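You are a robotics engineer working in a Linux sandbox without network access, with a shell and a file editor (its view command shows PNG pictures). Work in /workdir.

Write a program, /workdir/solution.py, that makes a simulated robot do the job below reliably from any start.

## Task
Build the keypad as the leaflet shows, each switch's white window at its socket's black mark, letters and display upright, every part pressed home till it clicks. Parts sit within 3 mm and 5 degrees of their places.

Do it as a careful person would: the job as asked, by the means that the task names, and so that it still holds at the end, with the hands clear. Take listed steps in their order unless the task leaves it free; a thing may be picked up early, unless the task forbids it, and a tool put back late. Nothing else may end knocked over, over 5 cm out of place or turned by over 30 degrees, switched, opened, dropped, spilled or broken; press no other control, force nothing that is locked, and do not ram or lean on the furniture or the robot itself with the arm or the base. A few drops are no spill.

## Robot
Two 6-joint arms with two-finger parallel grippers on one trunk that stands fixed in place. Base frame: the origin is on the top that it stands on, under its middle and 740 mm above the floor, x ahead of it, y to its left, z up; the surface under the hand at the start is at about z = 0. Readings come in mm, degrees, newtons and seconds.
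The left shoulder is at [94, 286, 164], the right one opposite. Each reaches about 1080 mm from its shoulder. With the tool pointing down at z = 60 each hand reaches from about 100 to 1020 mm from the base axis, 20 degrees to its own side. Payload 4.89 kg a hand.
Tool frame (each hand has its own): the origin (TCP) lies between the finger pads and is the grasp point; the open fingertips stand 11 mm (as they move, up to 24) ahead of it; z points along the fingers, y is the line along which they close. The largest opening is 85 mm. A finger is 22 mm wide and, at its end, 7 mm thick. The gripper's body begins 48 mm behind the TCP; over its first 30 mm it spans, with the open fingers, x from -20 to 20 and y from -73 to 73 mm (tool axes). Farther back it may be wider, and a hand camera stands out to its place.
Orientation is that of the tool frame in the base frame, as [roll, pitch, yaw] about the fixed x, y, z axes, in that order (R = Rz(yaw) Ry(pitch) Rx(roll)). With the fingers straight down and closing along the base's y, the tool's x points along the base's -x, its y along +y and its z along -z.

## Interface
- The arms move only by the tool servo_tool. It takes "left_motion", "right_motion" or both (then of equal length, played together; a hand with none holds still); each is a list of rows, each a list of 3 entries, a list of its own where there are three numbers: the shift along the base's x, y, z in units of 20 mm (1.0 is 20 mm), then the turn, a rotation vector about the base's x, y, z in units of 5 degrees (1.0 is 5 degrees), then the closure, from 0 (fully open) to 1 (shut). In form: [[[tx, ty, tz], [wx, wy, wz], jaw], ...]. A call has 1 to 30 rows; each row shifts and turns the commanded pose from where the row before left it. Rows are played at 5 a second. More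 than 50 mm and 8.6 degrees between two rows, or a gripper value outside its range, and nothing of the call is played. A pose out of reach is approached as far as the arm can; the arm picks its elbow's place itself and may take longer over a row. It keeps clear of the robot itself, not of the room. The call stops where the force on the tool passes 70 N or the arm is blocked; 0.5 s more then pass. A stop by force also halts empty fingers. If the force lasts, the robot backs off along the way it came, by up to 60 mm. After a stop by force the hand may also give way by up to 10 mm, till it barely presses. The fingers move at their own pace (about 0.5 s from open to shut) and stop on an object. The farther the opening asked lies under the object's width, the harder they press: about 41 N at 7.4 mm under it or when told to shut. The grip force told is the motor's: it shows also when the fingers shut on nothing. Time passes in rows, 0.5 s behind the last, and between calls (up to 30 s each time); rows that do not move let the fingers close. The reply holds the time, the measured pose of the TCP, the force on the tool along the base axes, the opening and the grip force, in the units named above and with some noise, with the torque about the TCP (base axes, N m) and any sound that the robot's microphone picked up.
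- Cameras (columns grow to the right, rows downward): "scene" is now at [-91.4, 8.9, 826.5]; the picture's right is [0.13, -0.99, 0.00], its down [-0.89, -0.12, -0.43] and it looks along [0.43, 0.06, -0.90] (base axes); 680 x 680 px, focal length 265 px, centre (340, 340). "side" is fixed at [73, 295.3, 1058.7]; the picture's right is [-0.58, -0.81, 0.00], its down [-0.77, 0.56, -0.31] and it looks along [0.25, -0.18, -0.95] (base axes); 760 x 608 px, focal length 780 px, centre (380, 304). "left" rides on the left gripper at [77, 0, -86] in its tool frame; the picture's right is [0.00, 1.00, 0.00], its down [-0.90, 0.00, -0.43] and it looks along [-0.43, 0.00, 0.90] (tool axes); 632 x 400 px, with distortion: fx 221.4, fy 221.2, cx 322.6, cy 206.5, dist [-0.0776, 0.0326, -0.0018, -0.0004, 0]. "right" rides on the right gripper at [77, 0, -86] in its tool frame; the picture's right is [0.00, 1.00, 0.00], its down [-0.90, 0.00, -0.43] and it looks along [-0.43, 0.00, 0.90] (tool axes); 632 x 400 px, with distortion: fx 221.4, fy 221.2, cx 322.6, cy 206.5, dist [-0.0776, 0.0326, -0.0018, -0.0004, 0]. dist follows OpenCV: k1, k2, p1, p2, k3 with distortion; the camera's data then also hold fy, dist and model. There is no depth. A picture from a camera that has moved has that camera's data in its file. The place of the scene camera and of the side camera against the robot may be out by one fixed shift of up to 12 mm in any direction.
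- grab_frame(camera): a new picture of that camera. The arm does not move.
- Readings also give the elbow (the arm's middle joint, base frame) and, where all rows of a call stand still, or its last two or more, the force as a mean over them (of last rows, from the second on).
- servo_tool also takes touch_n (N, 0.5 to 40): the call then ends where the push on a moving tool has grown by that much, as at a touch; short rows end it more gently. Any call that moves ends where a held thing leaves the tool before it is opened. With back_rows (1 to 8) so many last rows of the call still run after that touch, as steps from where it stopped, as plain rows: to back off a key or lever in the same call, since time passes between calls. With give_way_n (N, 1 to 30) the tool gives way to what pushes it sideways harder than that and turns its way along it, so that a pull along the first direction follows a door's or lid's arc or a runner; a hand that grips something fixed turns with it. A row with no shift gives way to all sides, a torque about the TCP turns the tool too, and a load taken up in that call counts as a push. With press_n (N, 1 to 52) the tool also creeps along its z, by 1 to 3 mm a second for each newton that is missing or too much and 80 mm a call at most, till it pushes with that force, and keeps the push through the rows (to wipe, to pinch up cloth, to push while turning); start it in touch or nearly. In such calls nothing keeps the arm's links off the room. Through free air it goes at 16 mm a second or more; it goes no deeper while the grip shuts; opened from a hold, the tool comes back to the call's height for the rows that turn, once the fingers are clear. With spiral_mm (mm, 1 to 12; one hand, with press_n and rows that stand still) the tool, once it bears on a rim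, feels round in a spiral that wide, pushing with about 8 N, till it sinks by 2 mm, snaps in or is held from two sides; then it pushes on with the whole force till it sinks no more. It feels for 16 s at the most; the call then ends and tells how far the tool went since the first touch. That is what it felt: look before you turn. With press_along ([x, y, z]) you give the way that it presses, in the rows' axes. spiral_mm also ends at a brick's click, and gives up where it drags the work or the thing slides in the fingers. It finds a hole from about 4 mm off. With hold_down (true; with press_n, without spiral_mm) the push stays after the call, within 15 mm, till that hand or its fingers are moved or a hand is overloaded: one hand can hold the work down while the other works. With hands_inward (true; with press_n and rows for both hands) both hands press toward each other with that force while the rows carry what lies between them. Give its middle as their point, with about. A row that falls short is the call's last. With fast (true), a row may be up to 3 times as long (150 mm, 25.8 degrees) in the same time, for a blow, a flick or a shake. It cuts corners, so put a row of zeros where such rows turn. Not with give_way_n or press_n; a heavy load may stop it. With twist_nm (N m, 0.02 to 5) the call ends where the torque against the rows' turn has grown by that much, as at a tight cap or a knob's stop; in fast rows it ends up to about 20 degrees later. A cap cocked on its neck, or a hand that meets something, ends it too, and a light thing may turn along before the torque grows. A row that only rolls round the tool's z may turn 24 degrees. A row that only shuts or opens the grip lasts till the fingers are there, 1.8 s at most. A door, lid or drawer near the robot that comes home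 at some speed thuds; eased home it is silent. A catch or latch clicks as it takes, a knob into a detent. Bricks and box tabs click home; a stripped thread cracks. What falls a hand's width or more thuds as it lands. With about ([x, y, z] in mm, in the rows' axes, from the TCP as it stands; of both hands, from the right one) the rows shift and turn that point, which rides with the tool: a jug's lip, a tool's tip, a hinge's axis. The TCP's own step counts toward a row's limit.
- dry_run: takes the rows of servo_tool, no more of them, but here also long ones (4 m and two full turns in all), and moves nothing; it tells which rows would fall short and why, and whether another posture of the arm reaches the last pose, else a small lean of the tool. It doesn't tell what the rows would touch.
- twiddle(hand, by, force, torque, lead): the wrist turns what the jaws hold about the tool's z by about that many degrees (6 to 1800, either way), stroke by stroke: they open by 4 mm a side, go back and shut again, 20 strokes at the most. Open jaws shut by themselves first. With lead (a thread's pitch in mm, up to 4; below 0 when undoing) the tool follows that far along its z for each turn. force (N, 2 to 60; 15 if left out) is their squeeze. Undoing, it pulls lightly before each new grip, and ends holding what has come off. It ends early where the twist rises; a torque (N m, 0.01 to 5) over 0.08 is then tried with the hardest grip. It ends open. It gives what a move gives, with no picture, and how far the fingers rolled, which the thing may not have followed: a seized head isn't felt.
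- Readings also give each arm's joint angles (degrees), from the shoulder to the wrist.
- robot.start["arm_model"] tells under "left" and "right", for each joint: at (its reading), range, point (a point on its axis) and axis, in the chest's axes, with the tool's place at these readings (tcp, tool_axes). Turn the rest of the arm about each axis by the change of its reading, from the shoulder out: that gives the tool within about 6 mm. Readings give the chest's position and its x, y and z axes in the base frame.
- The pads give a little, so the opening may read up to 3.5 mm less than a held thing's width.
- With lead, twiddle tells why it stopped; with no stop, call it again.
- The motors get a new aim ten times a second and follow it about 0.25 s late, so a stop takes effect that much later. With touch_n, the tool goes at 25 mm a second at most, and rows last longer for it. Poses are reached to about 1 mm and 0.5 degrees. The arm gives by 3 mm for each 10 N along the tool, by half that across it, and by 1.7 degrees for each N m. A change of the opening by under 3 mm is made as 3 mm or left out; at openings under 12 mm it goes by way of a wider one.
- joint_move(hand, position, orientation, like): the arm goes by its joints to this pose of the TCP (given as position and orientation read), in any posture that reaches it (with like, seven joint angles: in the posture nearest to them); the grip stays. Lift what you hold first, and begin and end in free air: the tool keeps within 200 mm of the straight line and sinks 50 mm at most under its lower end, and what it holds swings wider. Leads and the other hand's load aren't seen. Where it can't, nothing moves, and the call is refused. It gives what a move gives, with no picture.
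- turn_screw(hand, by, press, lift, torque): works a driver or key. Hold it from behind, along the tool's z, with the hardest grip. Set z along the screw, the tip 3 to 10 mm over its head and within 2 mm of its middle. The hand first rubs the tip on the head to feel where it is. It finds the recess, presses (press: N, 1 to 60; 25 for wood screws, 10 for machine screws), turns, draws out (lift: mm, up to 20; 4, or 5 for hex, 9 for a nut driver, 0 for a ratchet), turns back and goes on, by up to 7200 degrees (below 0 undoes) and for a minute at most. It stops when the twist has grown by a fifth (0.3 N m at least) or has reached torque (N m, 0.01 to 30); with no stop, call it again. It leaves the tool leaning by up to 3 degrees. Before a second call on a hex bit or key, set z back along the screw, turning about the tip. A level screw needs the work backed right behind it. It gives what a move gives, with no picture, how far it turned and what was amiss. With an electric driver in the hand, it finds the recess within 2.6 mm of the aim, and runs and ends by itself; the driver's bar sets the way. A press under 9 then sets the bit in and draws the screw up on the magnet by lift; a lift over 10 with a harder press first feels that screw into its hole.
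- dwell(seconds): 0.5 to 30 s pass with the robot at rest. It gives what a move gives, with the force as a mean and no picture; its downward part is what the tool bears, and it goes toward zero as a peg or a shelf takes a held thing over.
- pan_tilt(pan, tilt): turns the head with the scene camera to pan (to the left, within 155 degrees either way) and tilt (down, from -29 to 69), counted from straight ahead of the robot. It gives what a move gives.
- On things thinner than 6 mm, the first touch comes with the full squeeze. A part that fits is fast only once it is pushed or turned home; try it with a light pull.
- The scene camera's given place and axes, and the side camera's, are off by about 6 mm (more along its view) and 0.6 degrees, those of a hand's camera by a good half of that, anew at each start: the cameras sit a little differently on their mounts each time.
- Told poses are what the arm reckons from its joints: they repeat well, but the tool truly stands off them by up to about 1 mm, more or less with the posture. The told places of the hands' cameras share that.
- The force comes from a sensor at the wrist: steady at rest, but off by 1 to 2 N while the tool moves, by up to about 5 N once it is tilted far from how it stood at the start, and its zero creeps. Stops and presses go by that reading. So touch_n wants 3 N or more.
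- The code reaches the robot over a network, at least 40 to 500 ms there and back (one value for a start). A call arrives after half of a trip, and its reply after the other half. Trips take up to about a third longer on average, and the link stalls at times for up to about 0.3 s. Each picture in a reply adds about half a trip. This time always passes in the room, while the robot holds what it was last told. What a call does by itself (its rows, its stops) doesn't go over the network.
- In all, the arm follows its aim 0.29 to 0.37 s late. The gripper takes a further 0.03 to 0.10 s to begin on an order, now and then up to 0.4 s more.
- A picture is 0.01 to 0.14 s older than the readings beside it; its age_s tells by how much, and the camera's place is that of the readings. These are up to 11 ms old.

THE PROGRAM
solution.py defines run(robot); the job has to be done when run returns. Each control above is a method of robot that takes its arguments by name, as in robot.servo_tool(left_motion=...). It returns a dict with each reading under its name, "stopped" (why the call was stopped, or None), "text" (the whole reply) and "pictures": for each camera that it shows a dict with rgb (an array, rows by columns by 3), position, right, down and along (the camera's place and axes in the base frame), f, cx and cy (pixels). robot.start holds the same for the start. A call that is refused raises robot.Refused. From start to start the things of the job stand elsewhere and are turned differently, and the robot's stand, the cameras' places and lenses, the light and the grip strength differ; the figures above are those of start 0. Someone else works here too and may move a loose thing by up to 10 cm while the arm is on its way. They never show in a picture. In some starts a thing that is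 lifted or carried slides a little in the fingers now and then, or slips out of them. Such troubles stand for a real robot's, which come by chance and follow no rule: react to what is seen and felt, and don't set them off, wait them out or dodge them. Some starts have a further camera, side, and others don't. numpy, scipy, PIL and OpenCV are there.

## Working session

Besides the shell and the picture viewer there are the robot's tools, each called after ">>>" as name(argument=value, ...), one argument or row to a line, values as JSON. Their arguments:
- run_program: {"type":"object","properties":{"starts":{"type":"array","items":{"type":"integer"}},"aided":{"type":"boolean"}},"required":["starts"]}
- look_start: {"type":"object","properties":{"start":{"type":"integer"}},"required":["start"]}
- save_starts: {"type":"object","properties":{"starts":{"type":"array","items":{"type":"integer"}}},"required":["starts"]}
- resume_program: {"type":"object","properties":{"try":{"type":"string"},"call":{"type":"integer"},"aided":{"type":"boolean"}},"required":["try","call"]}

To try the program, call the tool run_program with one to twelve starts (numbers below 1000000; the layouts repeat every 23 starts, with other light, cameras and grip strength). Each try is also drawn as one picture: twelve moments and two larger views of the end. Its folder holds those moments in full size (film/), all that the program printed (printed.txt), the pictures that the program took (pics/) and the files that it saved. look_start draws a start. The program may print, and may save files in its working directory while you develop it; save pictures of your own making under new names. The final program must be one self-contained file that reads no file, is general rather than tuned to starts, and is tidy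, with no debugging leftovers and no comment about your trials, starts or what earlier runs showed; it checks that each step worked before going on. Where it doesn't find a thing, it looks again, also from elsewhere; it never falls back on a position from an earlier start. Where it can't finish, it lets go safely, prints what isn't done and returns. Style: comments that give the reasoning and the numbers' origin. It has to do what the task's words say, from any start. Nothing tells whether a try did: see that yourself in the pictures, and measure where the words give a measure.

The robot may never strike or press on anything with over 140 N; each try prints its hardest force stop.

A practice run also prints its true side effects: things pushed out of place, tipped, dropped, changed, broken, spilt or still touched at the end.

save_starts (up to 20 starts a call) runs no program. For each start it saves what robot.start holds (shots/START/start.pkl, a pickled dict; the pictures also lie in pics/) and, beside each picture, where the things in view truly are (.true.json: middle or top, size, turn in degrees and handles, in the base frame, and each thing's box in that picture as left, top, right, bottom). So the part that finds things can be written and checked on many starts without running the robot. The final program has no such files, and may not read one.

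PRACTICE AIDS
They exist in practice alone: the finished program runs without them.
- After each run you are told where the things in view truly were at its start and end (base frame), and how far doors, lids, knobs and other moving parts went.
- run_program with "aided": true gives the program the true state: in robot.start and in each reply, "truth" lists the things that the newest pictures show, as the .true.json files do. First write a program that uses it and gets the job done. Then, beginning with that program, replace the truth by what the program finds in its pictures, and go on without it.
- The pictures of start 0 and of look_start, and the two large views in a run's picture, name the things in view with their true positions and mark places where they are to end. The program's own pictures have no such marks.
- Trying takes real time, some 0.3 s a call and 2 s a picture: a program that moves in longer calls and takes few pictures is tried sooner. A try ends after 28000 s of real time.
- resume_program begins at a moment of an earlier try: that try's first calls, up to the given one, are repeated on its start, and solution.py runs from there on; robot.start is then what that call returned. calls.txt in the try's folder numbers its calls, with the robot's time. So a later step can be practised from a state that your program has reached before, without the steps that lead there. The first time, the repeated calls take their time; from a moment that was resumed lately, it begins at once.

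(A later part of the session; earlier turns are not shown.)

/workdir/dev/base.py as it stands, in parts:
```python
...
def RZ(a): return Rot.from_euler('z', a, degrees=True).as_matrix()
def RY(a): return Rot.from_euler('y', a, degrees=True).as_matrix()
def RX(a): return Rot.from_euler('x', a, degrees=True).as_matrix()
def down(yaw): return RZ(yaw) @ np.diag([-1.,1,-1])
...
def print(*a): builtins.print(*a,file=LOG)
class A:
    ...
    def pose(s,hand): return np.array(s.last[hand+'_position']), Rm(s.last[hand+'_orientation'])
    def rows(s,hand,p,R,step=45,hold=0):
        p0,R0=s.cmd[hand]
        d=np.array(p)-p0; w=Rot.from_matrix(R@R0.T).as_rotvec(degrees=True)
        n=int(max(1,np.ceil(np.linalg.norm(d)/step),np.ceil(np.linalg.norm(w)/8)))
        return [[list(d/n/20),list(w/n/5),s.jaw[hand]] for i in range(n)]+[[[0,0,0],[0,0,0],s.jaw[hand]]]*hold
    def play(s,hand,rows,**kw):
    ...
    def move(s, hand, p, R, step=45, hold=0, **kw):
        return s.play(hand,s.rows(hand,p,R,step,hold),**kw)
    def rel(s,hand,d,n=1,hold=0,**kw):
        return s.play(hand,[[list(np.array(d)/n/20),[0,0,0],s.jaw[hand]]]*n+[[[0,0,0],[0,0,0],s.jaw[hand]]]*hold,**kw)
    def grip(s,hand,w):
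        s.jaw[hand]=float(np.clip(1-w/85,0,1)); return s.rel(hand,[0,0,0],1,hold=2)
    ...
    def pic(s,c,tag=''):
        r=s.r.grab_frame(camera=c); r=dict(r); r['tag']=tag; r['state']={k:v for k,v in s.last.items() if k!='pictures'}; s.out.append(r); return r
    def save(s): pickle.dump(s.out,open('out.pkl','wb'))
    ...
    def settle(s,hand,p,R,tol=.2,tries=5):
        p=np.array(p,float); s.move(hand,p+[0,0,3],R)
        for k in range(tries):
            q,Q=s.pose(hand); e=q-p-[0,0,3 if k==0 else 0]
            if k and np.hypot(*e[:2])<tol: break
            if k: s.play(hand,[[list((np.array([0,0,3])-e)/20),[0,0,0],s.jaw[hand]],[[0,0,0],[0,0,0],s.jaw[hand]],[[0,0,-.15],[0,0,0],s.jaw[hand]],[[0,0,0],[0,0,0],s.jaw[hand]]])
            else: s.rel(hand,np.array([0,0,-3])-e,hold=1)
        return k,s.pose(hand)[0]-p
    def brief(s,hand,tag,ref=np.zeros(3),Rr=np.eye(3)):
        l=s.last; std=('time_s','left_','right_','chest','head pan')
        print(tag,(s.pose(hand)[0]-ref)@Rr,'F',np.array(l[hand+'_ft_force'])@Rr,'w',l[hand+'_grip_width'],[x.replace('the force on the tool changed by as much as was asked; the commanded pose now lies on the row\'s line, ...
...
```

```bash
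cd /workdir && ls shots/1 shots/1/pics && python3 -c "
import json,pickle,pprint
d=json.load(open('shots/1/pics/000_scene.true.json'))
print(type(d)); 
print(json.dumps(d)[:2500])
s=pickle.load(open('shots/1/start.pkl','rb'))
print(s.keys())
pprint.pprint(s['arm_model'],width=160,compact=True)
"; ls runs/011_start0 runs/011_start0/film | head -40
```

```text
shots/1:
pics
start.pkl

shots/1/pics:
000_left.json
000_left.png
000_left.true.json
000_right.json
000_right.png
000_right.true.json
000_scene.json
000_scene.png
000_scene.true.json
000_side.json
000_side.png
000_side.true.json
<class 'dict'>
{"time_s": 0.0, "things": [{"name": "keypad case", "centre": [345.0, 14.0, 18.0], "size": [250.0, 92.0, 35.0], "yaw": 93.0, "tilt": 0, "foot_top_z": [0.0, 35.0], "box": [311, 337, 387, 366]}, {"name": "key switch", "centre": [348.0, 219.0, 9.0], "size": [16.0, 16.0, 18.0], "yaw": 39.0, "tilt": 0, "foot_top_z": [0.0, 18.0]}, {"name": "key switch", "centre": [178.0, 390.0, 9.0], "size": [16.0, 16.0, 18.0], "yaw": 155.0, "tilt": 0, "foot_top_z": [0.0, 18.0]}, {"name": "key switch", "centre": [433.0, 413.0, 9.0], "size": [16.0, 16.0, 18.0], "yaw": -160.0, "tilt": 0, "foot_top_z": [0.0, 18.0]}, {"name": "key switch", "centre": [268.0, 207.0, 9.0], "size": [16.0, 16.0, 18.0], "yaw": -49.0, "tilt": 0, "foot_top_z": [0.0, 18.0]}, {"name": "key switch", "centre": [199.0, 300.0, 9.0], "size": [16.0, 16.0, 18.0], "yaw": 103.0, "tilt": 0, "foot_top_z": [0.0, 18.0], "box": [254, 383, 260, 389]}, {"name": "key switch", "centre": [415.0, 219.0, 9.0], "size": [16.0, 16.0, 18.0], "yaw": 149.0, "tilt": 0, "foot_top_z": [0.0, 18.0]}, {"name": "key switch", "centre": [196.0, 227.0, 9.0], "size": [16.0, 16.0, 18.0], "yaw": 102.0, "tilt": 0, "foot_top_z": [0.0, 18.0]}, {"name": "key switch", "centre":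 [366.0, 410.0, 8.0], "size": [16.0, 16.0, 18.0], "yaw": -66.0, "tilt": 144, "foot_top_z": [-4.0, 20.0]}, {"name": "score display", "centre": [440.0, -9.0, 6.0], "size": [40.0, 20.0, 12.0], "yaw": 70.0, "tilt": 0, "foot_top_z": [0.0, 12.0], "box": [351, 324, 363, 334]}, {"name": "tall keycap", "centre": [309.0, -285.0, 6.0], "size": [18.0, 18.0, 12.0], "yaw": -165.0, "tilt": 0, "foot_top_z": [0.0, 12.0], "box": [434, 365, 442, 371]}, {"name": "tall keycap", "centre": [287.0, -229.0, 6.0], "size": [18.0, 18.0, 12.0], "yaw": -147.0, "tilt": 0, "foot_top_z": [0.0, 12.0], "box": [418, 370, 425, 377]}, {"name": "tall keycap", "centre": [359.0, -264.0, 6.0], "size": [18.0, 18.0, 12.0], "yaw": 67.0, "tilt": 0, "foot_top_z": [0.0, 12.0], "box": [427, 351, 434, 358]}, {"name": "tall keycap", "centre": [258.0, -6.0, 6.0], "size": [18.0, 18.0, 12.0], "yaw": 111.0, "tilt": 0, "foot_top_z": [0.0, 12.0], "box": [350, 373, 357, 380]}, {"name": "tall keycap", "centre": [466.0, -103.0, 6.0], "size": [18.0, 18.0, 12.0], "yaw": 91.0, "tilt": 0, "foot_top_z": [0.0, 12.0]}, {"name": "tall keycap", "centre": [400.0, -370.0, 6.0], "size": [18.0, 18.0, 12.0], "yaw": 6.0, "tilt": 0, "foot_top_z": [0.0, 12.0], "box": [457, 343, 463, 349]}]}
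dict_keys(['stopped', 'text', 'time_s', 'left_position', 'left_orientation', 'left_ft_force', 'left_wrist_torque', 'left_grip_width', 'left_grip_force', 'left_joint angles', 'left_elbow', 'right_position', 'right_orientation', 'right_ft_force', 'right_wrist_torque', 'right_grip_width', 'right_grip_force', 'right_joint angles', 'right_elbow', 'chest position', 'chest axes', 'head pan, tilt', 'pictures', 'arm_model'])
{'left': {'at': [0.85, 1.62, 0.0, 99.55, 101.04, 89.98, 0.78],
          'axis': [[0.0, 0.0, -1.0], [0.0149, 0.9999, 0.0], [0.0, 0.0, 0.0], [0.0149, 0.9999, 0.0], [-0.0149, -0.9999, 0.0], [0.9999, -0.0149, -0.0022],
                   [0.0022, 0.0003, 1.0]],
          'point': [[60.0, 420.0, 0.0], [57.9, 282.0, 0.0], [57.9, 282.0, 0.0], [71.9, 412.8, 424.9], [456.4, 407.1, 348.9], [454.5, 280.1, 348.9],
                    [554.3, 278.6, 248.7]],
          'range': [[-170.0, 170.0], [-95.0, 112.0], [0.0, 0.0], [2.0, 164.0], [-66.0, 273.0], [-170.0, 170.0], [-175.0, 175.0]],
          'slides': [False, False, False, False, False, False, False],
          'tcp': [554.0, 278.5, 106.7],
          'tool_axes': [[-1.0, 0.0013, 0.0022], [0.0013, 1.0, -0.0003], [-0.0022, -0.0003, -1.0]]},
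 'right': {'at': [3.02, 7.55, 0.0, 95.01, 102.56, 90.0, 3.05],
           'axis': [[0.0, 0.0, 1.0], [-0.0527, 0.9986, 0.0], [0.0, 0.0, 0.0], [-0.0527, 0.9986, 0.0], [0.0527, -0.9986, 0.0], [-0.9986, -0.0527, -0.0001],
                    [0.0001, 0.0, -1.0]],
           'point': [[60.0, -420.0, 0.0], [52.7, -282.2, 0.0], [52.7, -282.2, 0.0], [115.4, -410.1, 421.4], [497.5, -389.9, 336.2], [490.8, -263.1, 336.2],
                     [590.6, -257.8, 236.2]],
           'range': [[-170.0, 170.0], [-95.0, 112.0], [0.0, 0.0], [2.0, 164.0], [-66.0, 273.0], [-170.0, 170.0], [-175.0, 175.0]],
           'slides': [False, False, False, False, False, False, False],
           'tcp': [590.6, -257.8, 94.1],
           'tool_axes': [[-1.0, 0.0004, -0.0001], [0.0004, 1.0, 0.0], [0.0001, 0.0, -1.0]]}}
runs/011_start0:
calls.txt
film
film.png
log.txt
out.pkl
pics
printed.txt
solution.py

runs/011_start0/film:
00_174s.png
01_194s.png
02_204s.png
03_228s.png
04_255s.png
05_269s.png
06_300s.png
07_317s.png
08_353s.png
09_373s.png
10_376s.png
11_379s.png
```

```bash
cd /workdir && cat dev/e6.py && grep -v "^room\|^head" runs/011_start0/log.txt | cut -c1-220 | head -70
```

```text
def run(robot):
    a=A(robot); h='left'; a.jaw[h]=1-22/85
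    a.move(h,[278,105,150],down(83)); a.grip(h,85); a.move(h,[400,450,300],down(0))
    h='right'
    a.move(h,[400,-400,150],down(0)); a.move(h,[304,-260,150],down(-104))
    C=np.array([287.35,21.23,21.7]); Rc=RZ(-97.03); R=down(82.97)
    still=lambda n:[[[0,0,0],[0,0,0],a.jaw[h]]]*n
    def trial(name,P,yaw,zg,wo,uv,zhome,off,up,**kw):
        a.move(h,[*P,120],down(yaw)); a.grip(h,wo); a.move(h,[*P,60],down(yaw),hold=1); a.pic(h,name+'pre')
        a.settle(h,[*P,zg],down(yaw),tries=2); a.grip(h,0); a.pic(h,name+'held')
        g=a.pose(h)[0]
        a.move(h,[*P,100],down(yaw)); a.move(h,[330,-100,100],down(0))
        S=C+Rc@[*uv,0]+[0,0,g[2]+zhome]
        a.move(h,S+[0,0,45],R); a.move(h,S+[0,0,22],R,hold=1); a.pic(h,name+'over')
        a.settle(h,S+Rc@[*off,up],R,tol=.3,tries=3)
        a.rel(h,[0,0,-up-3],n=int(up+3),touch_n=5); a.brief(h,name+' touch',S,Rc)
        for f in (20,35,50):
            try: a.play(h,still(5),press_n=f,**kw)
            except robot.Refused as e: print('refused',e); kw={}
            a.brief(h,'    press %d'%f,S,Rc); kw.pop('spiral_mm',0)
        a.rel(h,[0,0,0]); a.brief(h,'after',S,Rc); a.pic(h,name+'in')
        a.grip(h,wo-6); a.rel(h,[0,0,30],hold=1); a.pic(h,name+'done'); a.rel(h,[0,0,50])
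    trial('cap',(304,-260),-104,27,30,(-81.15,-19),6.8,(0,.5),8)
    trial('disp',(398,-28),-52,29.5,36,(0,24),0,(0,.8),7,give_way_n=3)
    trial('knob',(416,50),83,29,36,(99,20),3.2,(1,-1),15,spiral_mm=3)
    a.grip(h,85)
    for p,yaw,pit in [((230,-80,200),180-40,0),((200,-150,120),130,-10),((300,0,150),90,0),((350,-350,280),30,0),((420,-380,150),45,-20)]:
        a.move(h,p,RZ(yaw)@RY(pit)@down(0),hold=1); a.pic(h,'room')
    a.move(h,[400,-500,300],down(0))
    h='left'
    for p,yaw,pit in [((230,150,200),-130,0),((150,140,120),-125,-10)]:
        a.move(h,p,RZ(yaw)@RY(pit)@down(0),hold=1); a.pic(h,'room')
    a.move(h,[250,-100,200],down(-90)); a.near(h,(93,-243),-120,'S'); a.move(h,[250,-100,200],down(-90))
    a.move(h,[420,420,200],RZ(-45)@RY(-20)@down(0)); a.pic(h,'room')
    for pan in (-150,-90,90,150):
        robot.pan_tilt(pan=pan,tilt=25); a.pic('scene','head')
    a.save()
cap touch [-0.01  0.07  0.9 ] F [0.19 0.12 0.5 ] w 17.2 ['stopped in row 10 (right hand): touch']
    press 20 [-0.32  0.14  0.7 ] F [ 3.13 -3.34 19.5 ] w 17.2 []
    press 35 [-0.24  0.25 -0.3 ] F [ 7.78 -7.5  35.5 ] w 17.2 ['heard: snap']
    press 50 [-0.45  0.32 -0.4 ] F [11.37 -9.68 51.  ] w 17.2 []
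after [-0.55  0.31 -0.3 ] F [11.59 -9.86 51.6 ] w 17.2 []
disp touch [0.04 0.44 2.1 ] F [0.2  0.02 0.1 ] w 19.9 ['stopped in row 9 (right hand): touch']
    press 20 [0.04 0.44 2.  ] F [ 1.42 -1.74 19.5 ] w 19.9 []
    press 35 [0.04 0.44 2.  ] F [ 0.64 -1.94 33.7 ] w 19.9 []
    press 50 [0.04 0.44 1.9 ] F [ 3.63 -1.67 51.5 ] w 19.9 []
after [0.04 0.44 1.9 ] F [ 3.77 -1.95 51.3 ] w 19.9 []
knob touch [ 1.21 -0.64 10.1 ] F [0.93 0.62 0.7 ] w 21.6 ['stopped in row 8 (right hand): touch']
    press 20 [-3.9  -0.06 -1.7 ] F [-1.08  0.57  0.1 ] w 21.2 ['the right tool went since the first touch: [1.3, 5.0, -11.8]', 'heard: snap', 'stopped in row 5 (right hand): it sank and bears again, or is held from two s
    press 35 [-3.46 -0.31 -3.7 ] F [-0.95  4.42  2.9 ] w 21.2 ['stops so far: 1, the hardest at 174 N', 'stopped in row 5 (right hand): the force on the tool passed its limit at 174 N (the readings are from after the sto
    press 50 [-3.19 -0.88 -3.7 ] F [ 0.1   0.82 -0.2 ] w 21.2 ['heard: pop', 'stops so far: 2, the hardest at 174 N', 'stopped in row 3 (right hand): the force on the tool passed its limit at 128 N (the readings are from
after [-2.56 -1.1  -2.9 ] F [ 2.95 -1.85  4.7 ] w 21.2 ['stops so far: 2, the hardest at 174 N']
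SHORT 357.9 [162.6, -192.3, 148.3] [-178.1, 15.2, 77.3] F [1.6, -1.1, -1.1] w 85.3 0.0 None ['left hand out of reach, approached as far as the arm can: row 4 (row 4: the arm would meet the other arm; short by 39.0 mm and
SHORT 359.1 [162.8, -192.3, 148.5] [-178.1, 15.2, 77.3] F [1.6, -1.1, -0.8] w 85.3 0.2 None ['left hand out of reach, approached as far as the arm can: row 1 (row 1: the arm would meet the other arm; short by 39.0 mm and
SHORT 360.8 [162.8, -192.3, 148.5] [-178.1, 15.2, 77.3] F [1.7, -0.8, -1.0] w 85.3 0.1 None ['left hand out of reach, approached as far as the arm can: row 1 (row 1: the arm would meet the other arm; short by 43.0 mm and
```

```bash
cd /workdir && cat > dev/truth.py <<'E'
import json,glob,numpy as np
def truth(n):
    T=[]
    for f in sorted(glob.glob(f'/workdir/shots/{n}/pics/*.true.json')):
        for t in json.load(open(f))['things']:
            if not any(t['name']==u['name'] and t['centre']==u['centre'] for u in T): T.append(t)
    return T
if __name__=='__main__':
    import collections
    for n in range(23):
        T=truth(n); c=collections.Counter(t['name'] for t in T)
        P=np.array([t['centre'][:2] for t in T if t['size'][0]<60]); D=np.linalg.norm(P[:,None]-P,axis=2)+1e3*np.eye(len(P))
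        k=[t for t in T if t['name']=='keypad case'][0]; a=np.radians(k['yaw']); L=(P-k['centre'][:2])@np.array([[np.cos(a),-np.sin(a)],[np.sin(a),np.cos(a)]])
        dc=np.linalg.norm(np.maximum(np.abs(L)-[125,46],0),axis=1).min()
        db=np.minimum(np.linalg.norm(P-[60,420],axis=1),np.linalg.norm(P-[60,-420],axis=1))
        print(n,list(c.values()),'minsep %.0f'%D.min(),'case',k['centre'][:2],k['yaw'],'gap %.0f'%dc,'base',np.sort(db)[:4].round(),'post %.0f'%np.linalg.norm(P,axis=1).min())
    print(c); print([ (t['name'],t['centre'],t['yaw']) for t in truth(0)])
E
python3 dev/truth.py
```

```text
0 [1, 5, 1, 8, 1] minsep 40 case [287.0, 22.0] -97.0 gap 49 base [180. 189. 226. 272.] post 120
1 [1, 8, 1, 6] minsep 54 case [345.0, 14.0] 93.0 gap 42 base [122. 184. 236. 283.] post 258
2 [1, 8, 1, 6] minsep 47 case [338.0, 50.0] -90.0 gap 28 base [122. 196. 257. 287.] post 222
3 [1, 8, 1, 6] minsep 35 case [213.0, 3.0] 179.0 gap 33 base [116. 190. 218. 259.] post 145
4 [1, 8, 1, 6] minsep 39 case [284.0, 169.0] 10.0 gap 28 base [136. 168. 191. 236.] post 84
5 [1, 8, 1, 6] minsep 35 case [219.0, 14.0] 23.0 gap 76 base [224. 256. 305. 308.] post 195
6 [1, 8, 1, 6] minsep 56 case [338.0, 53.0] -82.0 gap 55 base [203. 231. 280. 295.] post 256
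7 [1, 8, 1, 6] minsep 58 case [227.0, 90.0] -11.0 gap 75 base [140. 155. 230. 271.] post 168
8 [1, 8, 1, 6] minsep 44 case [327.0, 15.0] -87.0 gap 40 base [170. 205. 242. 274.] post 208
9 [1, 8, 1, 6] minsep 52 case [297.0, 94.0] -58.0 gap 46 base [126. 169. 218. 223.] post 265
10 [1, 8, 1, 6] minsep 34 case [141.0, 21.0] 93.0 gap 106 base [208. 219. 234. 307.] post 329
11 [1, 8, 1, 6] minsep 35 case [273.0, -14.0] -167.0 gap 73 base [106. 183. 276. 309.] post 199
12 [1, 8, 1, 6] minsep 43 case [218.0, -100.0] 101.0 gap 40 base [143. 147. 153. 161.] post 178
13 [1, 8, 1, 6] minsep 59 case [362.0, 49.0] -96.0 gap 66 base [187. 216. 248. 272.] post 179
14 [1, 8, 1, 6] minsep 49 case [334.0, 105.0] -177.0 gap 31 base [219. 232. 247. 258.] post 188
15 [1, 8, 1, 6] minsep 34 case [331.0, 7.0] -89.0 gap 29 base [232. 247. 259. 261.] post 244
16 [1, 8, 1, 6] minsep 49 case [189.0, 114.0] 177.0 gap 45 base [189. 189. 197. 209.] post 170
17 [1, 8, 1, 6] minsep 35 case [307.0, 43.0] -97.0 gap 55 base [143. 173. 193. 228.] post 102
18 [1, 8, 1, 6] minsep 43 case [217.0, 100.0] 84.0 gap 44 base [139. 185. 215. 258.] post 152
19 [1, 8, 1, 6] minsep 48 case [248.0, -68.0] 180.0 gap 31 base [209. 233. 278. 282.] post 185
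20 [1, 8, 1, 6] minsep 42 case [338.0, 50.0] -90.0 gap 27 base [147. 158. 232. 252.] post 165
21 [1, 8, 1, 6] minsep 35 case [281.0, -117.0] 2.0 gap 42 base [233. 243. 277. 299.] post 176
22 [1, 7, 1, 6, 1] minsep 40 case [354.0, -30.0] -90.0 gap 31 base [230. 234. 251. 297.] post 249
Counter({'key switch': 7, 'tall keycap': 6, 'keypad case': 1, 'score display': 1, 'volume knob': 1})
[('keypad case', [287.0, 22.0, 18.0], -97.0), ('key switch', [468.0, 333.0, 9.0], -165.0), ('key switch', [247.0, 447.0, 9.0], -139.0), ('key switch', [337.0, 383.0, 9.0], -139.0), ('key switch', [374.0, 218.0, 15.0], -64.0), ('key switch', [357.0, 465.0, 9.0], 24.0), ('score display', [398.0, -28.0, 6.0], 128.0), ('tall keycap', [376.0, -368.0, 6.0], 51.0), ('tall keycap', [93.0, -243.0, 6.0], -40.0), ('tall keycap', [189.0, 7.0, 6.0], 138.0), ('tall keycap', [304.0, -260.0, 6.0], 76.0), ('tall keycap', [539.0, -240.0, 6.0], -153.0), ('tall keycap', [304.0, -300.0, 6.0], 132.0), ('tall keycap', [236.0, -279.0, 6.0], 11.0), ('tall keycap', [103.0, -61.0, 6.0], -8.0), ('volume knob', [416.0, 50.0, 8.0], 14.0)]
```

```bash
mkdir -p /workdir/src && cd /workdir && cat > dev/kin0.py <<'E'
import numpy as np,pickle,glob
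from scipy.spatial.transform import Rotation as Rot
from scipy.optimize import least_squares
np.set_printoptions(precision=2,suppress=True,linewidth=160)
M=np.diag([1.,-1,1])
def fk(q,g):
    q1,q2,q3,q4,q5,q6=np.radians(q); bx,by,d1,a2,a3,d4,d5,d6=g
    er=np.array([np.cos(q1),np.sin(q1),0]); et=np.array([-np.sin(q1),np.cos(q1),0]); z=np.array([0,0,1.])
    psi=q2+q3-q4; u=np.cos(psi)*er-np.sin(psi)*z; n=-np.sin(psi)*er-np.cos(psi)*z
    W=np.array([bx,by,d1])+a2*(np.sin(q2)*er+np.cos(q2)*z)+a3*(np.sin(q2+q3)*er+np.cos(q2+q3)*z)+d4*et+d5*u
    tz=n*np.sin(q5)+et*np.cos(q5); tx=-u*np.cos(q6)-np.cross(tz,u)*np.sin(q6)
    return W+d6*tz,np.c_[tx,np.cross(tz,tx),tz]
S=[]
for r in ('007','008','010','011'):
    S+=[o['state'] for o in pickle.load(open(f'runs/{r}_start0/out.pkl','rb'))]
S2=[pickle.load(open(f'shots/{n}/start.pkl','rb')) for n in range(23)]
for h in ('right','left'):
    m=M if h=='left' else np.eye(3)
    def f(g,S):
        out=[]
        for s in S:
            p,R=fk(np.delete(s[h+'_joint angles'],2),g)
            out.append(np.r_[m@p-s[h+'_position'],Rot.from_matrix(m@R@m@Rot.from_euler('xyz',s[h+'_orientation'],degrees=True).as_matrix().T).as_rotvec(degrees=True)])
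        return np.array(out)
    g=np.array([60,-420,164,425,392,134,100,242.])
    print(h,np.abs(f(g,S)).max(0),np.abs(f(g,S2)).max(0))
    r=least_squares(lambda g:f(g,S).ravel(),g); print(r.x,np.abs(f(r.x,S)).max(0))
print(np.array([s['chest position']+s['left_position']+s['right_position']+s['head pan, tilt'] for s in S2]))
E
python3 dev/kin0.py
```

```text
right [0.83 0.76 0.82 0.15 0.18 0.12] [0.57 0.51 0.73 0.1  0.1  0.1 ]
[  59.94 -420.15  163.96  425.19  392.12  134.12  100.03  242.08] [0.81 0.69 0.8  0.15 0.18 0.12]
left [0.66 0.75 0.72 0.1  0.13 0.14] [0.51 0.53 0.62 0.07 0.1  0.1 ]
[  60.03 -420.12  163.67  425.29  392.05  134.17   99.98  241.93] [0.69 0.75 0.72 0.1  0.13 0.14]
[[   0.    -0.   164.   504.7  393.2  342.9  475.    -6.4  256.3    7.4   64.4]
 [   0.1   -0.1  164.   553.9  278.6  270.8  590.7 -257.8  258.1    4.7   59.5]
 [  -0.1    0.1  163.9  462.5  317.4  320.1  584.6 -165.6  289.8    2.1   63.5]
 [  -0.1    0.1  164.   618.8  333.6  290.   526.2 -194.2  319.3    1.5   64.4]
 [   0.1   -0.1  164.3  501.5  565.4  260.8  471.8   47.6  258.4   12.    67.5]
 [   0.     0.   164.   605.5  364.6  248.1  545.9 -130.   279.3   -3.8   58.9]
 [  -0.    -0.1  164.   521.   354.   297.3  553.5  -92.4  338.8    8.1   64.5]
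 [  -0.1    0.   163.9  611.8  282.7  299.7  531.6 -179.5  315.3    8.1   66.9]
 [   0.2    0.1  164.   579.3  508.   330.6  549.3 -112.8  345.8   -6.    56.3]
 [   0.1   -0.2  163.9  485.1  552.1  262.3  471.4   53.7  296.7    5.5   58.2]
 [   0.     0.1  164.1  539.2  153.8  344.1  489.3 -274.6  316.6   -0.1   68.8]
 [   0.     0.2  163.9  580.7  173.3  304.5  515.  -222.2  296.7   -4.2   59.7]
 [   0.1   -0.1  164.1  546.3  126.5  286.1  556.4 -374.1  271.    -8.3   68.9]
 [  -0.1   -0.   164.   548.9  491.7  336.3  550.1 -110.7  242.3    5.2   68. ]
 [  -0.1    0.   164.1  452.   432.4  333.5  474.    25.6  300.     7.6   62.8]
 [   0.     0.1  163.9  602.2  351.1  267.1  536.3 -165.9  322.5   -6.    65.6]
 [  -0.    -0.   163.8  434.5  505.1  336.3  474.4  -20.4  351.4    7.4   70.9]
 [  -0.1   -0.   164.2  553.7  322.8  256.   555.   -81.8  308.2   -8.9   62.8]
 [  -0.     0.1  164.   532.4  393.4  333.   546.9 -122.7  296.7   12.9   56.6]
 [   0.     0.1  164.   473.3  -37.   263.3  523.6 -486.   321.7  -14.2   61.3]
 [   0.1   -0.   163.9  508.8  236.6  308.4  698.4 -309.9  242.9   10.    63.6]
 [  -0.1    0.   164.   662.1   60.7  251.6  559.1 -431.5  251.7  -18.5   59.3]
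 [  -0.1    0.1  163.8  496.   261.3  279.6  504.6 -245.5  347.3    0.9   66.6]]
```

```bash
cd /workdir && cat > dev/kin.py <<'E'
import numpy as np
MIR={'right':np.eye(3),'left':np.diag([1.,-1,1])}
SHOULDER=np.array([60.,-420,164]); UPPER,FORE,SIDE,WRIST,TOOL=425.,392.,134.,100.,242.
QLO=np.array([-170,-95,2,-66,-170,-175.]); QHI=np.array([170,112,164,273,170,175.])
UP=np.array([0,0,1.])
def chain(hand,q):
    q1,q2,q3,q4,q5,q6=np.radians(np.asarray(q,float)).T[...,None]
    c,s=np.cos(q1),np.sin(q1)
    er=c*[1,0,0]+s*[0,1,0]; et=c*[0,1,0]-s*[1,0,0]
    psi=q2+q3-q4; u=np.cos(psi)*er-np.sin(psi)*UP; n=-np.sin(psi)*er-np.cos(psi)*UP
    E=SHOULDER+UPPER*(np.sin(q2)*er+np.cos(q2)*UP); F=E+FORE*(np.sin(q2+q3)*er+np.cos(q2+q3)*UP)
    W1=F+SIDE*et; W=W1+WRIST*u
    tz=n*np.sin(q5)+et*np.cos(q5); tx=-u*np.cos(q6)-np.cross(tz,u)*np.sin(q6)
    m=MIR[hand]
    return dict(S=(SHOULDER+0*er)@m,S2=(SHOULDER+138*et)@m,E2=(E+138*et)@m,E=(E+7*et)@m,F=(F+7*et)@m,W1=W1@m,W=W@m,p=(W+TOOL*tz)@m,R=m@np.stack([tx,np.cross(tz,tx),tz],-1)@m)
def fk(hand,q): c=chain(hand,q); return c['p'],c['R']
def ik(hand,p,R,lim=True):
    m=MIR[hand]; p=m@np.asarray(p,float); R=m@R@m
    W=p-TOOL*R[:,2]-SHOULDER; rho=np.hypot(*W[:2])
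    if rho<SIDE+5: return None
    q1=np.arctan2(W[1],W[0])-np.arcsin(SIDE/rho)
    er=np.array([np.cos(q1),np.sin(q1),0]); et=np.array([-np.sin(q1),np.cos(q1),0])
    q5=np.arccos(R[:,2]@et); psi=np.arctan2(-R[:,2]@er,-R[2,2]); u=np.cos(psi)*er-np.sin(psi)*UP
    W1=W-WRIST*u; r,z=W1@er,W1[2]
    c=(r*r+z*z-UPPER**2-FORE**2)/(2*UPPER*FORE)
    if abs(c)>=1: return None
    q3=np.arccos(c); q2=np.arctan2(r,z)-np.arctan2(FORE*np.sin(q3),UPPER+FORE*c)
    q6=np.arctan2(-R[:,0]@np.cross(R[:,2],u),-R[:,0]@u)
    q=np.degrees([q1,q2,q3,q2+q3-psi,q5,q6])
    return q if not lim or np.all((q>QLO+2)&(q<QHI-2)) else None
E
cat > dev/e7.py <<'E'
import time
def jrows(a,h,qs):
    p0,R0=a.cmd[h]; rows=[]
    for q in qs:
        p,R=fk(h,q); rows.append([list((p-p0)/20),list(Rot.from_matrix(R@R0.T).as_rotvec(degrees=True)/5),a.jaw[h]]); p0,R0=p,R
    return rows
def jgo(a,h,q):
    q0=ik(h,*a.cmd[h],lim=False); n=int(np.abs(q-q0).max()/2.5)+1
    a.play(h,jrows(a,h,np.linspace(q0,q,n+1)[1:]))
def run(robot):
    a=A(robot); h='left'; a.jaw[h]=1-22/85
    a.move(h,[278,105,150],down(83)); a.grip(h,85); a.move(h,[400,450,300],down(0))
    h='right'
    C=np.array([287.35,21.23,21.7]); Rc=RZ(-97.03); R=down(82.97)
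    a.move(h,[400,-400,200],down(0)); a.move(h,[539,-290,150],down(-153))
    P=(539,-240); a.grip(h,30); a.move(h,[*P,120],down(-153)); a.move(h,[*P,60],down(-153),hold=1)
    a.settle(h,[*P,27],down(-153),tries=2); a.grip(h,0); a.pic(h,'held'); g=a.pose(h)[0]
    a.move(h,[*P,70],down(-153)); a.move(h,[400,-300,100],down(-153)); a.move(h,[330,-100,100],down(-35))
    S=C+Rc@[-81.15,-19,0]+[0,0,g[2]+6.8]
    a.move(h,S+[0,0,45],R); a.move(h,S+[0,0,22],R,hold=1); a.pic(h,'over')
    a.settle(h,S+Rc@[0,.5,8],R,tol=.3,tries=3)
    a.rel(h,[0,0,-11],n=11,touch_n=5); a.brief(h,'touch',S,Rc)
    for k in range(9):
        F=np.array(a.last[h+'_ft_force'])
        a.rel(h,[.15*F[0],.15*F[1],-2],hold=2); a.brief(h,' push',S,Rc)
        if 'snap' in a.last['text']: break
    a.pic(h,'in'); a.rel(h,[0,0,2*k+2],hold=2); a.brief(h,'relax',S,Rc)
    if k==8:
        for k in range(5): a.rel(h,[0,0,1.5],hold=2); a.brief(h,' pull',S,Rc)
    a.grip(h,26); a.rel(h,[0,0,60],hold=1); a.pic(h,'done'); a.grip(h,85)
    # the left hand seen from the right one
    a.move(h,[300,-200,200],down(0)); a.move(h,[280,-120,170],RX(90)@down(0))
    for yaw,w in ((0,85),(90,85),(90,28),(170,28),(0,28)):
        a.grip('left',w); a.move('left',[290,110,60],down(yaw),hold=1); a.pic(h,'hand %d %d'%(yaw,w))
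    a.move('left',[400,450,300],down(0)); a.move(h,[300,-200,200],down(0))
    jgo(a,'left',np.array([-80,0,100,100,90,0.])); a.grip(h,30)
    q0=np.array([0,10,110,120,90,0.]); jgo(a,h,q0)
    rng=np.random.default_rng(0); probes=[]; t0=time.time()
    while len(probes)<420:
        near=len(probes)<300
        r=rng.uniform(80,230) if near else rng.uniform(40,170); b=np.radians(rng.uniform(-60,110) if near else rng.uniform(-90,90))
        p=np.array([r*np.cos(b),r*np.sin(b),rng.uniform(25,60)])+([60,-420,0] if near else [0,0,0])
        t=rng.choice([0,15,30,45,55]); R=RZ(rng.uniform(0,360))@RY(t*rng.choice([-1,1]))@down(0)
        q=ik(h,p,R)
        if q is None: continue
        qs=q0+(q-q0)*np.r_[.2,.4,.5,.6,np.linspace(.65,1,15)][:,None]
        d=robot.dry_run(right_motion=jrows(a,h,qs)); probes.append((qs,{k:v for k,v in d.items() if k!='pictures'}))
    print(time.time()-t0); pickle.dump(probes,open('probes.pkl','wb'))
    a.save()
E
cat dev/base.py dev/kin.py dev/e7.py > solution.py
```

```text
(no output)
```

>>> resume_program(
  try="009_start0",
  call=99,
)

```text
start 0: the program crashed; ended at 249 s after 42 calls; force stops 0; side effects: none; picture: runs/012_start0/film.png
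truly, at the start (base frame, mm): keypad case middle [287.0, 22.0, 18.0], turned -97.0 degrees; key switch middle [468.0, 333.0, 9.0], turned -165.0 degrees; key switch middle [247.0, 447.0, 9.0], turned -139.0 degrees; key switch middle [337.0, 383.0, 9.0], turned -139.0 degrees; key switch middle [374.0, 218.0, 15.0], turned -64.0 degrees; key switch middle [357.0, 465.0, 9.0], turned 24.0 degrees; score display middle [398.0, -28.0, 6.0], turned 128.0 degrees; tall keycap middle [376.0, -368.0, 6.0], turned 51.0 degrees; tall keycap middle [93.0, -243.0, 6.0], turned -40.0 degrees; tall keycap middle [189.0, 7.0, 6.0], turned 138.0 degrees; tall keycap middle [304.0, -260.0, 6.0], turned 76.0 degrees; tall keycap middle [539.0, -240.0, 6.0], turned -153.0 degrees; tall keycap middle [304.0, -300.0, 6.0], turned 132.0 degrees; tall keycap middle [236.0, -279.0, 6.0], turned 11.0 degrees; tall keycap middle [103.0, -61.0, 6.0], turned -8.0 degrees; volume knob middle [416.0, 50.0, 8.0], turned 14.0 degrees
truly, at the end (base frame, mm): keypad case middle [287.0, 21.0, 18.0], turned -97.0 degrees; key switch middle [277.0, 104.0, 23.0], turned -97.0 degrees; key switch middle [247.0, 447.0, 9.0], turned -139.0 degrees; key switch middle [337.0, 383.0, 9.0], turned -139.0 degrees; key switch middle [167.0, 240.0, 9.0], turned -48.0 degrees; key switch middle [150.0, 319.0, 9.0], turned -55.0 degrees; key switch middle [374.0, 218.0, 15.0], turned -64.0 degrees; key switch middle [36.0, 295.0, 9.0], turned 113.0 degrees; key switch middle [357.0, 465.0, 9.0], turned 24.0 degrees; score display middle [398.0, -28.0, 6.0], turned 128.0 degrees; tall keycap middle [376.0, -368.0, 6.0], turned 51.0 degrees; tall keycap middle [93.0, -243.0, 6.0], turned -40.0 degrees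; tall keycap middle [189.0, 7.0, 6.0], turned 138.0 degrees; tall keycap middle [304.0, -260.0, 6.0], turned 76.0 degrees; tall keycap middle [275.0, 83.0, 27.0], turned -27.0 degrees; tall keycap middle [304.0, -300.0, 6.0], turned 132.0 degrees
Traceback (most recent call last):
  File "solution.py", line 121, in run
    a.grip(h,26); a.rel(h,[0,0,60],hold=1); a.pic(h,'done'); a.grip(h,85)
                  ~~~~~^^^^^^^^^^^^^^^^^^^
  File "solution.py", line 34, in rel
    return s.play(hand,[[list(np.array(d)/n/20),[0,0,0],s.jaw[hand]]]*n+[[[0,0,0],[0,0,0],s.jaw[hand]]]*hold,**kw)
           ~~~~~~^^^^^^^^^^^^^^^^^^^^^^^^^^^^^^^^^^^^^^^^^^^^^^^^^^^^^^^^^^^^^^^^^^^^^^^^^^^^^^^^^^^^^^^^^^^^^^^^^
  File "solution.py", line 24, in play
    s.last=s.r.servo_tool(**{hand+'_motion':rows[:30]},**kw)
           ~~~~~~~~~~~~~~^^^^^^^^^^^^^^^^^^^^^^^^^^^^^^^^^^^
Refused: row 1 steps farther than a row can; nothing moved
```

```bash
cd /workdir && cut -c1-260 runs/012_start0/log.txt; ls runs/012_start0/pics
```

```text
touch [0.16 0.3  1.1 ] F [ 0.55 -0.34 -0.5 ] w 17.2 ['stopped in row 10 (right hand): touch']
 push [-0.14  0.26  0.8 ] F [ 1.1  -0.77  3.2 ] w 17.2 []
 push [-0.14  0.26  0.7 ] F [ 2.58 -1.29  7.1 ] w 17.2 []
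 push [-0.04  0.27  0.6 ] F [ 1.24 -2.67 11.4 ] w 17.2 []
 push [0.18 0.1  0.8 ] F [ 2.65 -3.5  16.5 ] w 17.2 []
 push [ 0.21 -0.1  -0.3 ] F [ 3.38 -2.1  18.7 ] w 17.2 []
 push [ 0.21 -0.1  -0.3 ] F [ 4.19 -2.1  23.5 ] w 17.2 []
 push [ 0.32 -0.19 -0.3 ] F [ 1.95 -1.07 27.3 ] w 17.2 []
 push [-2.59  0.56  0.9 ] F [-6.57 -0.61 32.1 ] w 16.8 []
 push [-2.69  0.55  0.9 ] F [-2.67 -0.43 37.4 ] w 16.8 []
relax [-0.19 -0.96  3.2 ] F [-5.53  0.73  0.4 ] w 16.8 []
 pull [ 0.21 -0.91  3.8 ] F [-5.52  1.44 -0.9 ] w 16.8 []
 pull [ 2.38 -1.34  4.7 ] F [ 0.09  0.11 -0.3 ] w 16.8 []
 pull [ 2.38 -1.34  5.8 ] F [ 0.48  0.16 -0.6 ] w 16.8 []
 pull [ 2.39 -1.44  7.6 ] F [ 0.63  0.58 -0.7 ] w 16.8 []
 pull [ 2.3  -1.55  8.5 ] F [ 0.6   0.07 -0.5 ] w 16.8 []
142_right.json
142_right.png
149_right.json
149_right.png
166_right.json
166_right.png
```

```bash
cd /workdir && python3 -c "
import cv2,numpy as np
ims=[cv2.resize(cv2.imread('runs/012_start0/pics/%d_right.png'%i)[180:300,250:400],None,fx=4,fy=4,interpolation=cv2.INTER_CUBIC) for i in (142,149,166)]
cv2.imwrite('tmp/a.png',np.clip(np.hstack(ims)*1.6,0,255).astype(np.uint8))"
python3 - <<'E'
s=open('/workdir/dev/e7.py').read()
s=s.replace("a.move(h,[539,-290,150],down(-153))","a.move(h,[539,-290,150],down(27))").replace("down(-153)","down(27)").replace("a.rel(h,[0,0,60],hold=1)","a.rel(h,[0,0,60],n=2,hold=1)").replace("a.move(h,[330,-100,100],down(-35))","a.move(h,[330,-100,100],down(60))")
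open('/workdir/dev/e7.py','w').write(s)
E
cat dev/base.py dev/kin.py dev/e7.py > solution.py
```

```text
(no output)
```

View /workdir/tmp/a.png

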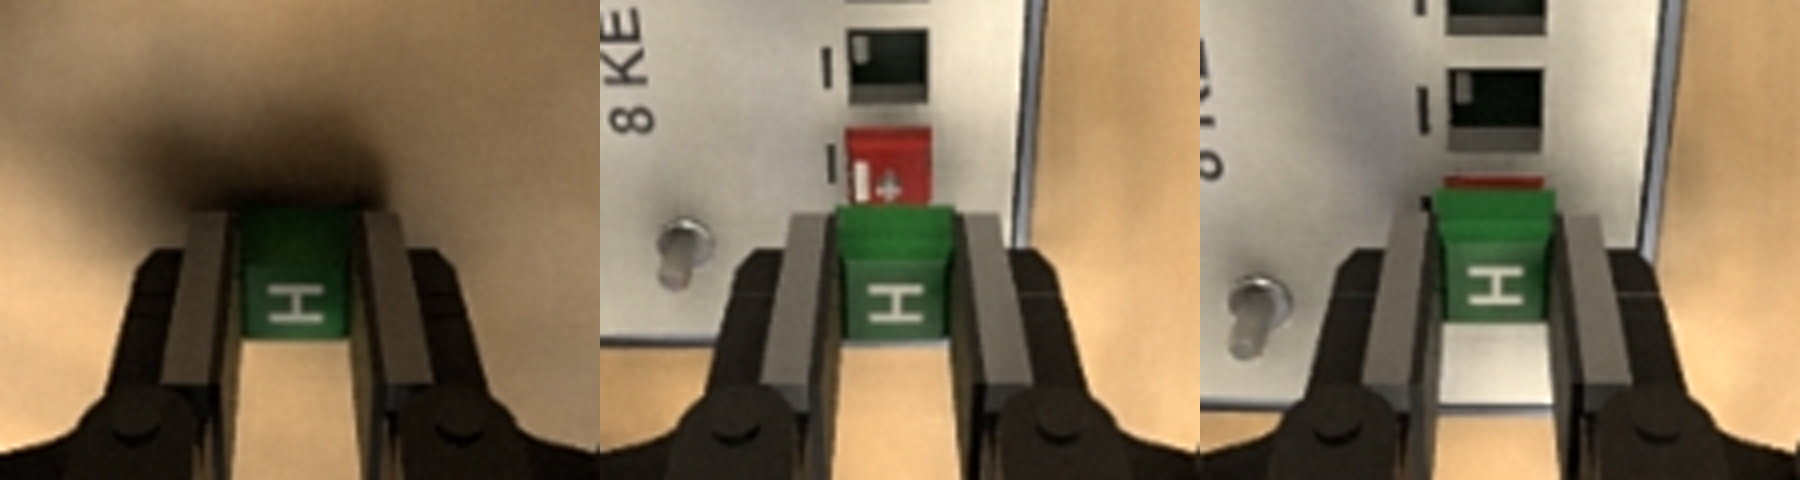

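>>> resume_program(
  try="009_start0",
  call=99,
)

```text
start 0: the program ran to its end; ended at 415 s after 475 calls; force stops 0; side effects: none; picture: runs/013_start0/film.png
truly, at the start (base frame, mm): keypad case middle [287.0, 22.0, 18.0], turned -97.0 degrees; key switch middle [468.0, 333.0, 9.0], turned -165.0 degrees; key switch middle [247.0, 447.0, 9.0], turned -139.0 degrees; key switch middle [337.0, 383.0, 9.0], turned -139.0 degrees; key switch middle [374.0, 218.0, 15.0], turned -64.0 degrees; key switch middle [357.0, 465.0, 9.0], turned 24.0 degrees; score display middle [398.0, -28.0, 6.0], turned 128.0 degrees; tall keycap middle [376.0, -368.0, 6.0], turned 51.0 degrees; tall keycap middle [93.0, -243.0, 6.0], turned -40.0 degrees; tall keycap middle [189.0, 7.0, 6.0], turned 138.0 degrees; tall keycap middle [304.0, -260.0, 6.0], turned 76.0 degrees; tall keycap middle [539.0, -240.0, 6.0], turned -153.0 degrees; tall keycap middle [304.0, -300.0, 6.0], turned 132.0 degrees; tall keycap middle [236.0, -279.0, 6.0], turned 11.0 degrees; tall keycap middle [103.0, -61.0, 6.0], turned -8.0 degrees; volume knob middle [416.0, 50.0, 8.0], turned 14.0 degrees
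truly, at the end (base frame, mm): keypad case middle [288.0, 24.0, 18.0], turned -97.0 degrees; key switch middle [280.0, 107.0, 23.0], turned -97.0 degrees; key switch middle [247.0, 447.0, 9.0], turned -139.0 degrees; key switch middle [337.0, 383.0, 9.0], turned -139.0 degrees; key switch middle [374.0, 218.0, 15.0], turned -64.0 degrees; key switch middle [357.0, 465.0, 9.0], turned 24.0 degrees; score display middle [398.0, -28.0, 6.0], turned 128.0 degrees; tall keycap middle [376.0, -368.0, 6.0], turned 51.0 degrees; tall keycap middle [93.0, -243.0, 6.0], turned -40.0 degrees; tall keycap middle [189.0, 7.0, 6.0], turned 138.0 degrees; tall keycap middle [304.0, -260.0, 6.0], turned 76.0 degrees; tall keycap middle [280.0, 107.0, 34.0], turned -98.0 degrees; tall keycap middle [304.0, -300.0, 6.0], turned 132.0 degrees; tall keycap middle [236.0, -279.0, 6.0], turned 11.0 degrees; tall keycap middle [103.0, -61.0, 6.0], turned -8.0 degrees; volume knob middle [416.0, 50.0, 8.0], turned 14.0 degrees
```

```bash
cd /workdir && cut -c1-260 runs/013_start0/log.txt; python3 -c "
import pickle,collections,re
P=pickle.load(open('runs/013_start0/probes.pkl','rb'))
n=0
for qs,d in P[:12]: print(qs[-1].round(),{k:str(v)[:700] for k,v in d.items() if k!='text'})
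c=collections.Counter(re.sub(r'[\d.]+','#',m) for qs,d in P for m in re.findall(r'row \d+: ([^;)]*)',d['text']))
print(c)
"
python3 -c "
import pickle,cv2,numpy as np
o=pickle.load(open('runs/013_start0/out.pkl','rb'))
ims=[np.clip(np.rot90(r['pictures']['right']['rgb'],1)[...,::-1]*1.6,0,255).astype(np.uint8) for r in o if r['tag'].startswith('hand')]
cv2.imwrite('tmp/a.png',np.hstack(ims))"
```

```text
touch [-0.2  -0.05  1.1 ] F [ 0.43 -0.25  0.6 ] w 17.2 ['stopped in row 10 (right hand): touch']
 push [-0.32  0.14  1.  ] F [ 1.89 -3.09  5.1 ] w 17.2 []
 push [-0.21  0.05  1.  ] F [ 0.69 -2.33  9.2 ] w 17.2 []
 push [-0.31  0.04  0.9 ] F [ 1.55 -2.73 13.8 ] w 17.2 []
 push [-0.3  -0.06  0.  ] F [ 2.57 -1.19 16.6 ] w 17.2 ['heard: snap']
relax [-0.18 -0.25  0.  ] F [-3.25  1.82 -3.4 ] w 17.2 []
SHORT 253.5 [290.0, 112.5, 62.6] [179.0, 0.0, -37.1] F [-4.4, 2.0, 9.8] w 28.8 1.4 None ['left hand out of reach, approached as far as the arm can: row 8 (row 8: joint 6 at its end (1 is at the shoulder); short by 1.0 mm and 5.0 degrees)']
115.67928457260132
[-10.  -4. 143.  95.  81.  10.] {'stopped': 'None', 'every row is in reach': ''}
[-49. -19. 151. 102.  95. 172.] {'stopped': 'None', 'every row is in reach': ''}
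[-60. -39. 161. 122.  90.  -0.] {'stopped': 'None', 'right hand would fall short': "row 17, 18, 19 (row 17: the arm would meet the robot's body; short by 3.0 mm and 1.0 degrees; no clear posture reaches the last pose from here; it does with the tool turned by [-7.0, 13.0, 0.0] degrees about the base axes)"}
[ -74.  -58.  161.  103.   90. -112.] {'stopped': 'None', 'right hand would fall short': "row 15, 16, 17, 18, 19 (row 15: the arm would meet the robot's body; short by 9.0 mm and 1.0 degrees; no clear posture reaches the last pose from here; it does with the tool turned by [-15.0, 2.0, 0.0] degrees about the base axes)"}
[ 16. -53. 161. 108.  90. 114.] {'stopped': 'None', 'right hand would fall short': "row 17, 18, 19 (row 17: the arm would meet the robot's body; short by 12.0 mm and 3.0 degrees; no clear posture reaches the last pose from here; it does with the tool turned by [-2.0, -15.0, 0.0] degrees about the base axes)"}
[-70. -22. 150. 113.  91.  -5.] {'stopped': 'None', 'every row is in reach': ''}
[ 21. -13. 154. 117. 129. 127.] {'stopped': 'None', 'every row is in reach': ''}
[ 30. -30. 159.  99.  87.   5.] {'stopped': 'None', 'right hand would fall short': "row 13, 14, 15, 16, 17, 18, 19 (row 13: the arm would meet the robot's body; short by 8.0 mm and 1.0 degrees; no clear posture reaches the last pose from here; it does with the tool turned by [-24.0, -11.0, 15.0] degrees about the base axes)"}
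[ 80. -11. 153. 112. 124. -43.] {'stopped': 'None', 'every row is in reach': ''}
[-79. -55. 161.  75.  89.   1.] {'stopped': 'None', 'right hand would fall short': "row 9, 10, 11, 12, 13, 14, 15, 16, 17, 18, 19 (row 9: the arm would meet the robot's body; short by 9.0 mm and 2.0 degrees; no clear posture reaches the last pose from here)"}
[-138.  -22.  155.   88.   83.    7.] {'stopped': 'None', 'right hand would fall short': "row 14, 15, 16, 17, 18, 19 (row 14: the arm would meet the robot's body; short by 5.0 mm and 3.0 degrees; no clear posture reaches the last pose from here; it does with the tool turned by [18.0, 11.0, 21.0] degrees about the base axes)"}
[-39. -34. 161. 114. 117. 117.] {'stopped': 'None', 'right hand would fall short': "row 18, 19 (row 18: the arm would meet the robot's body; short by 7.0 mm and 2.0 degrees; no clear posture reaches the last pose from here)"}
Counter({"the arm would meet the robot's body": 215})
```

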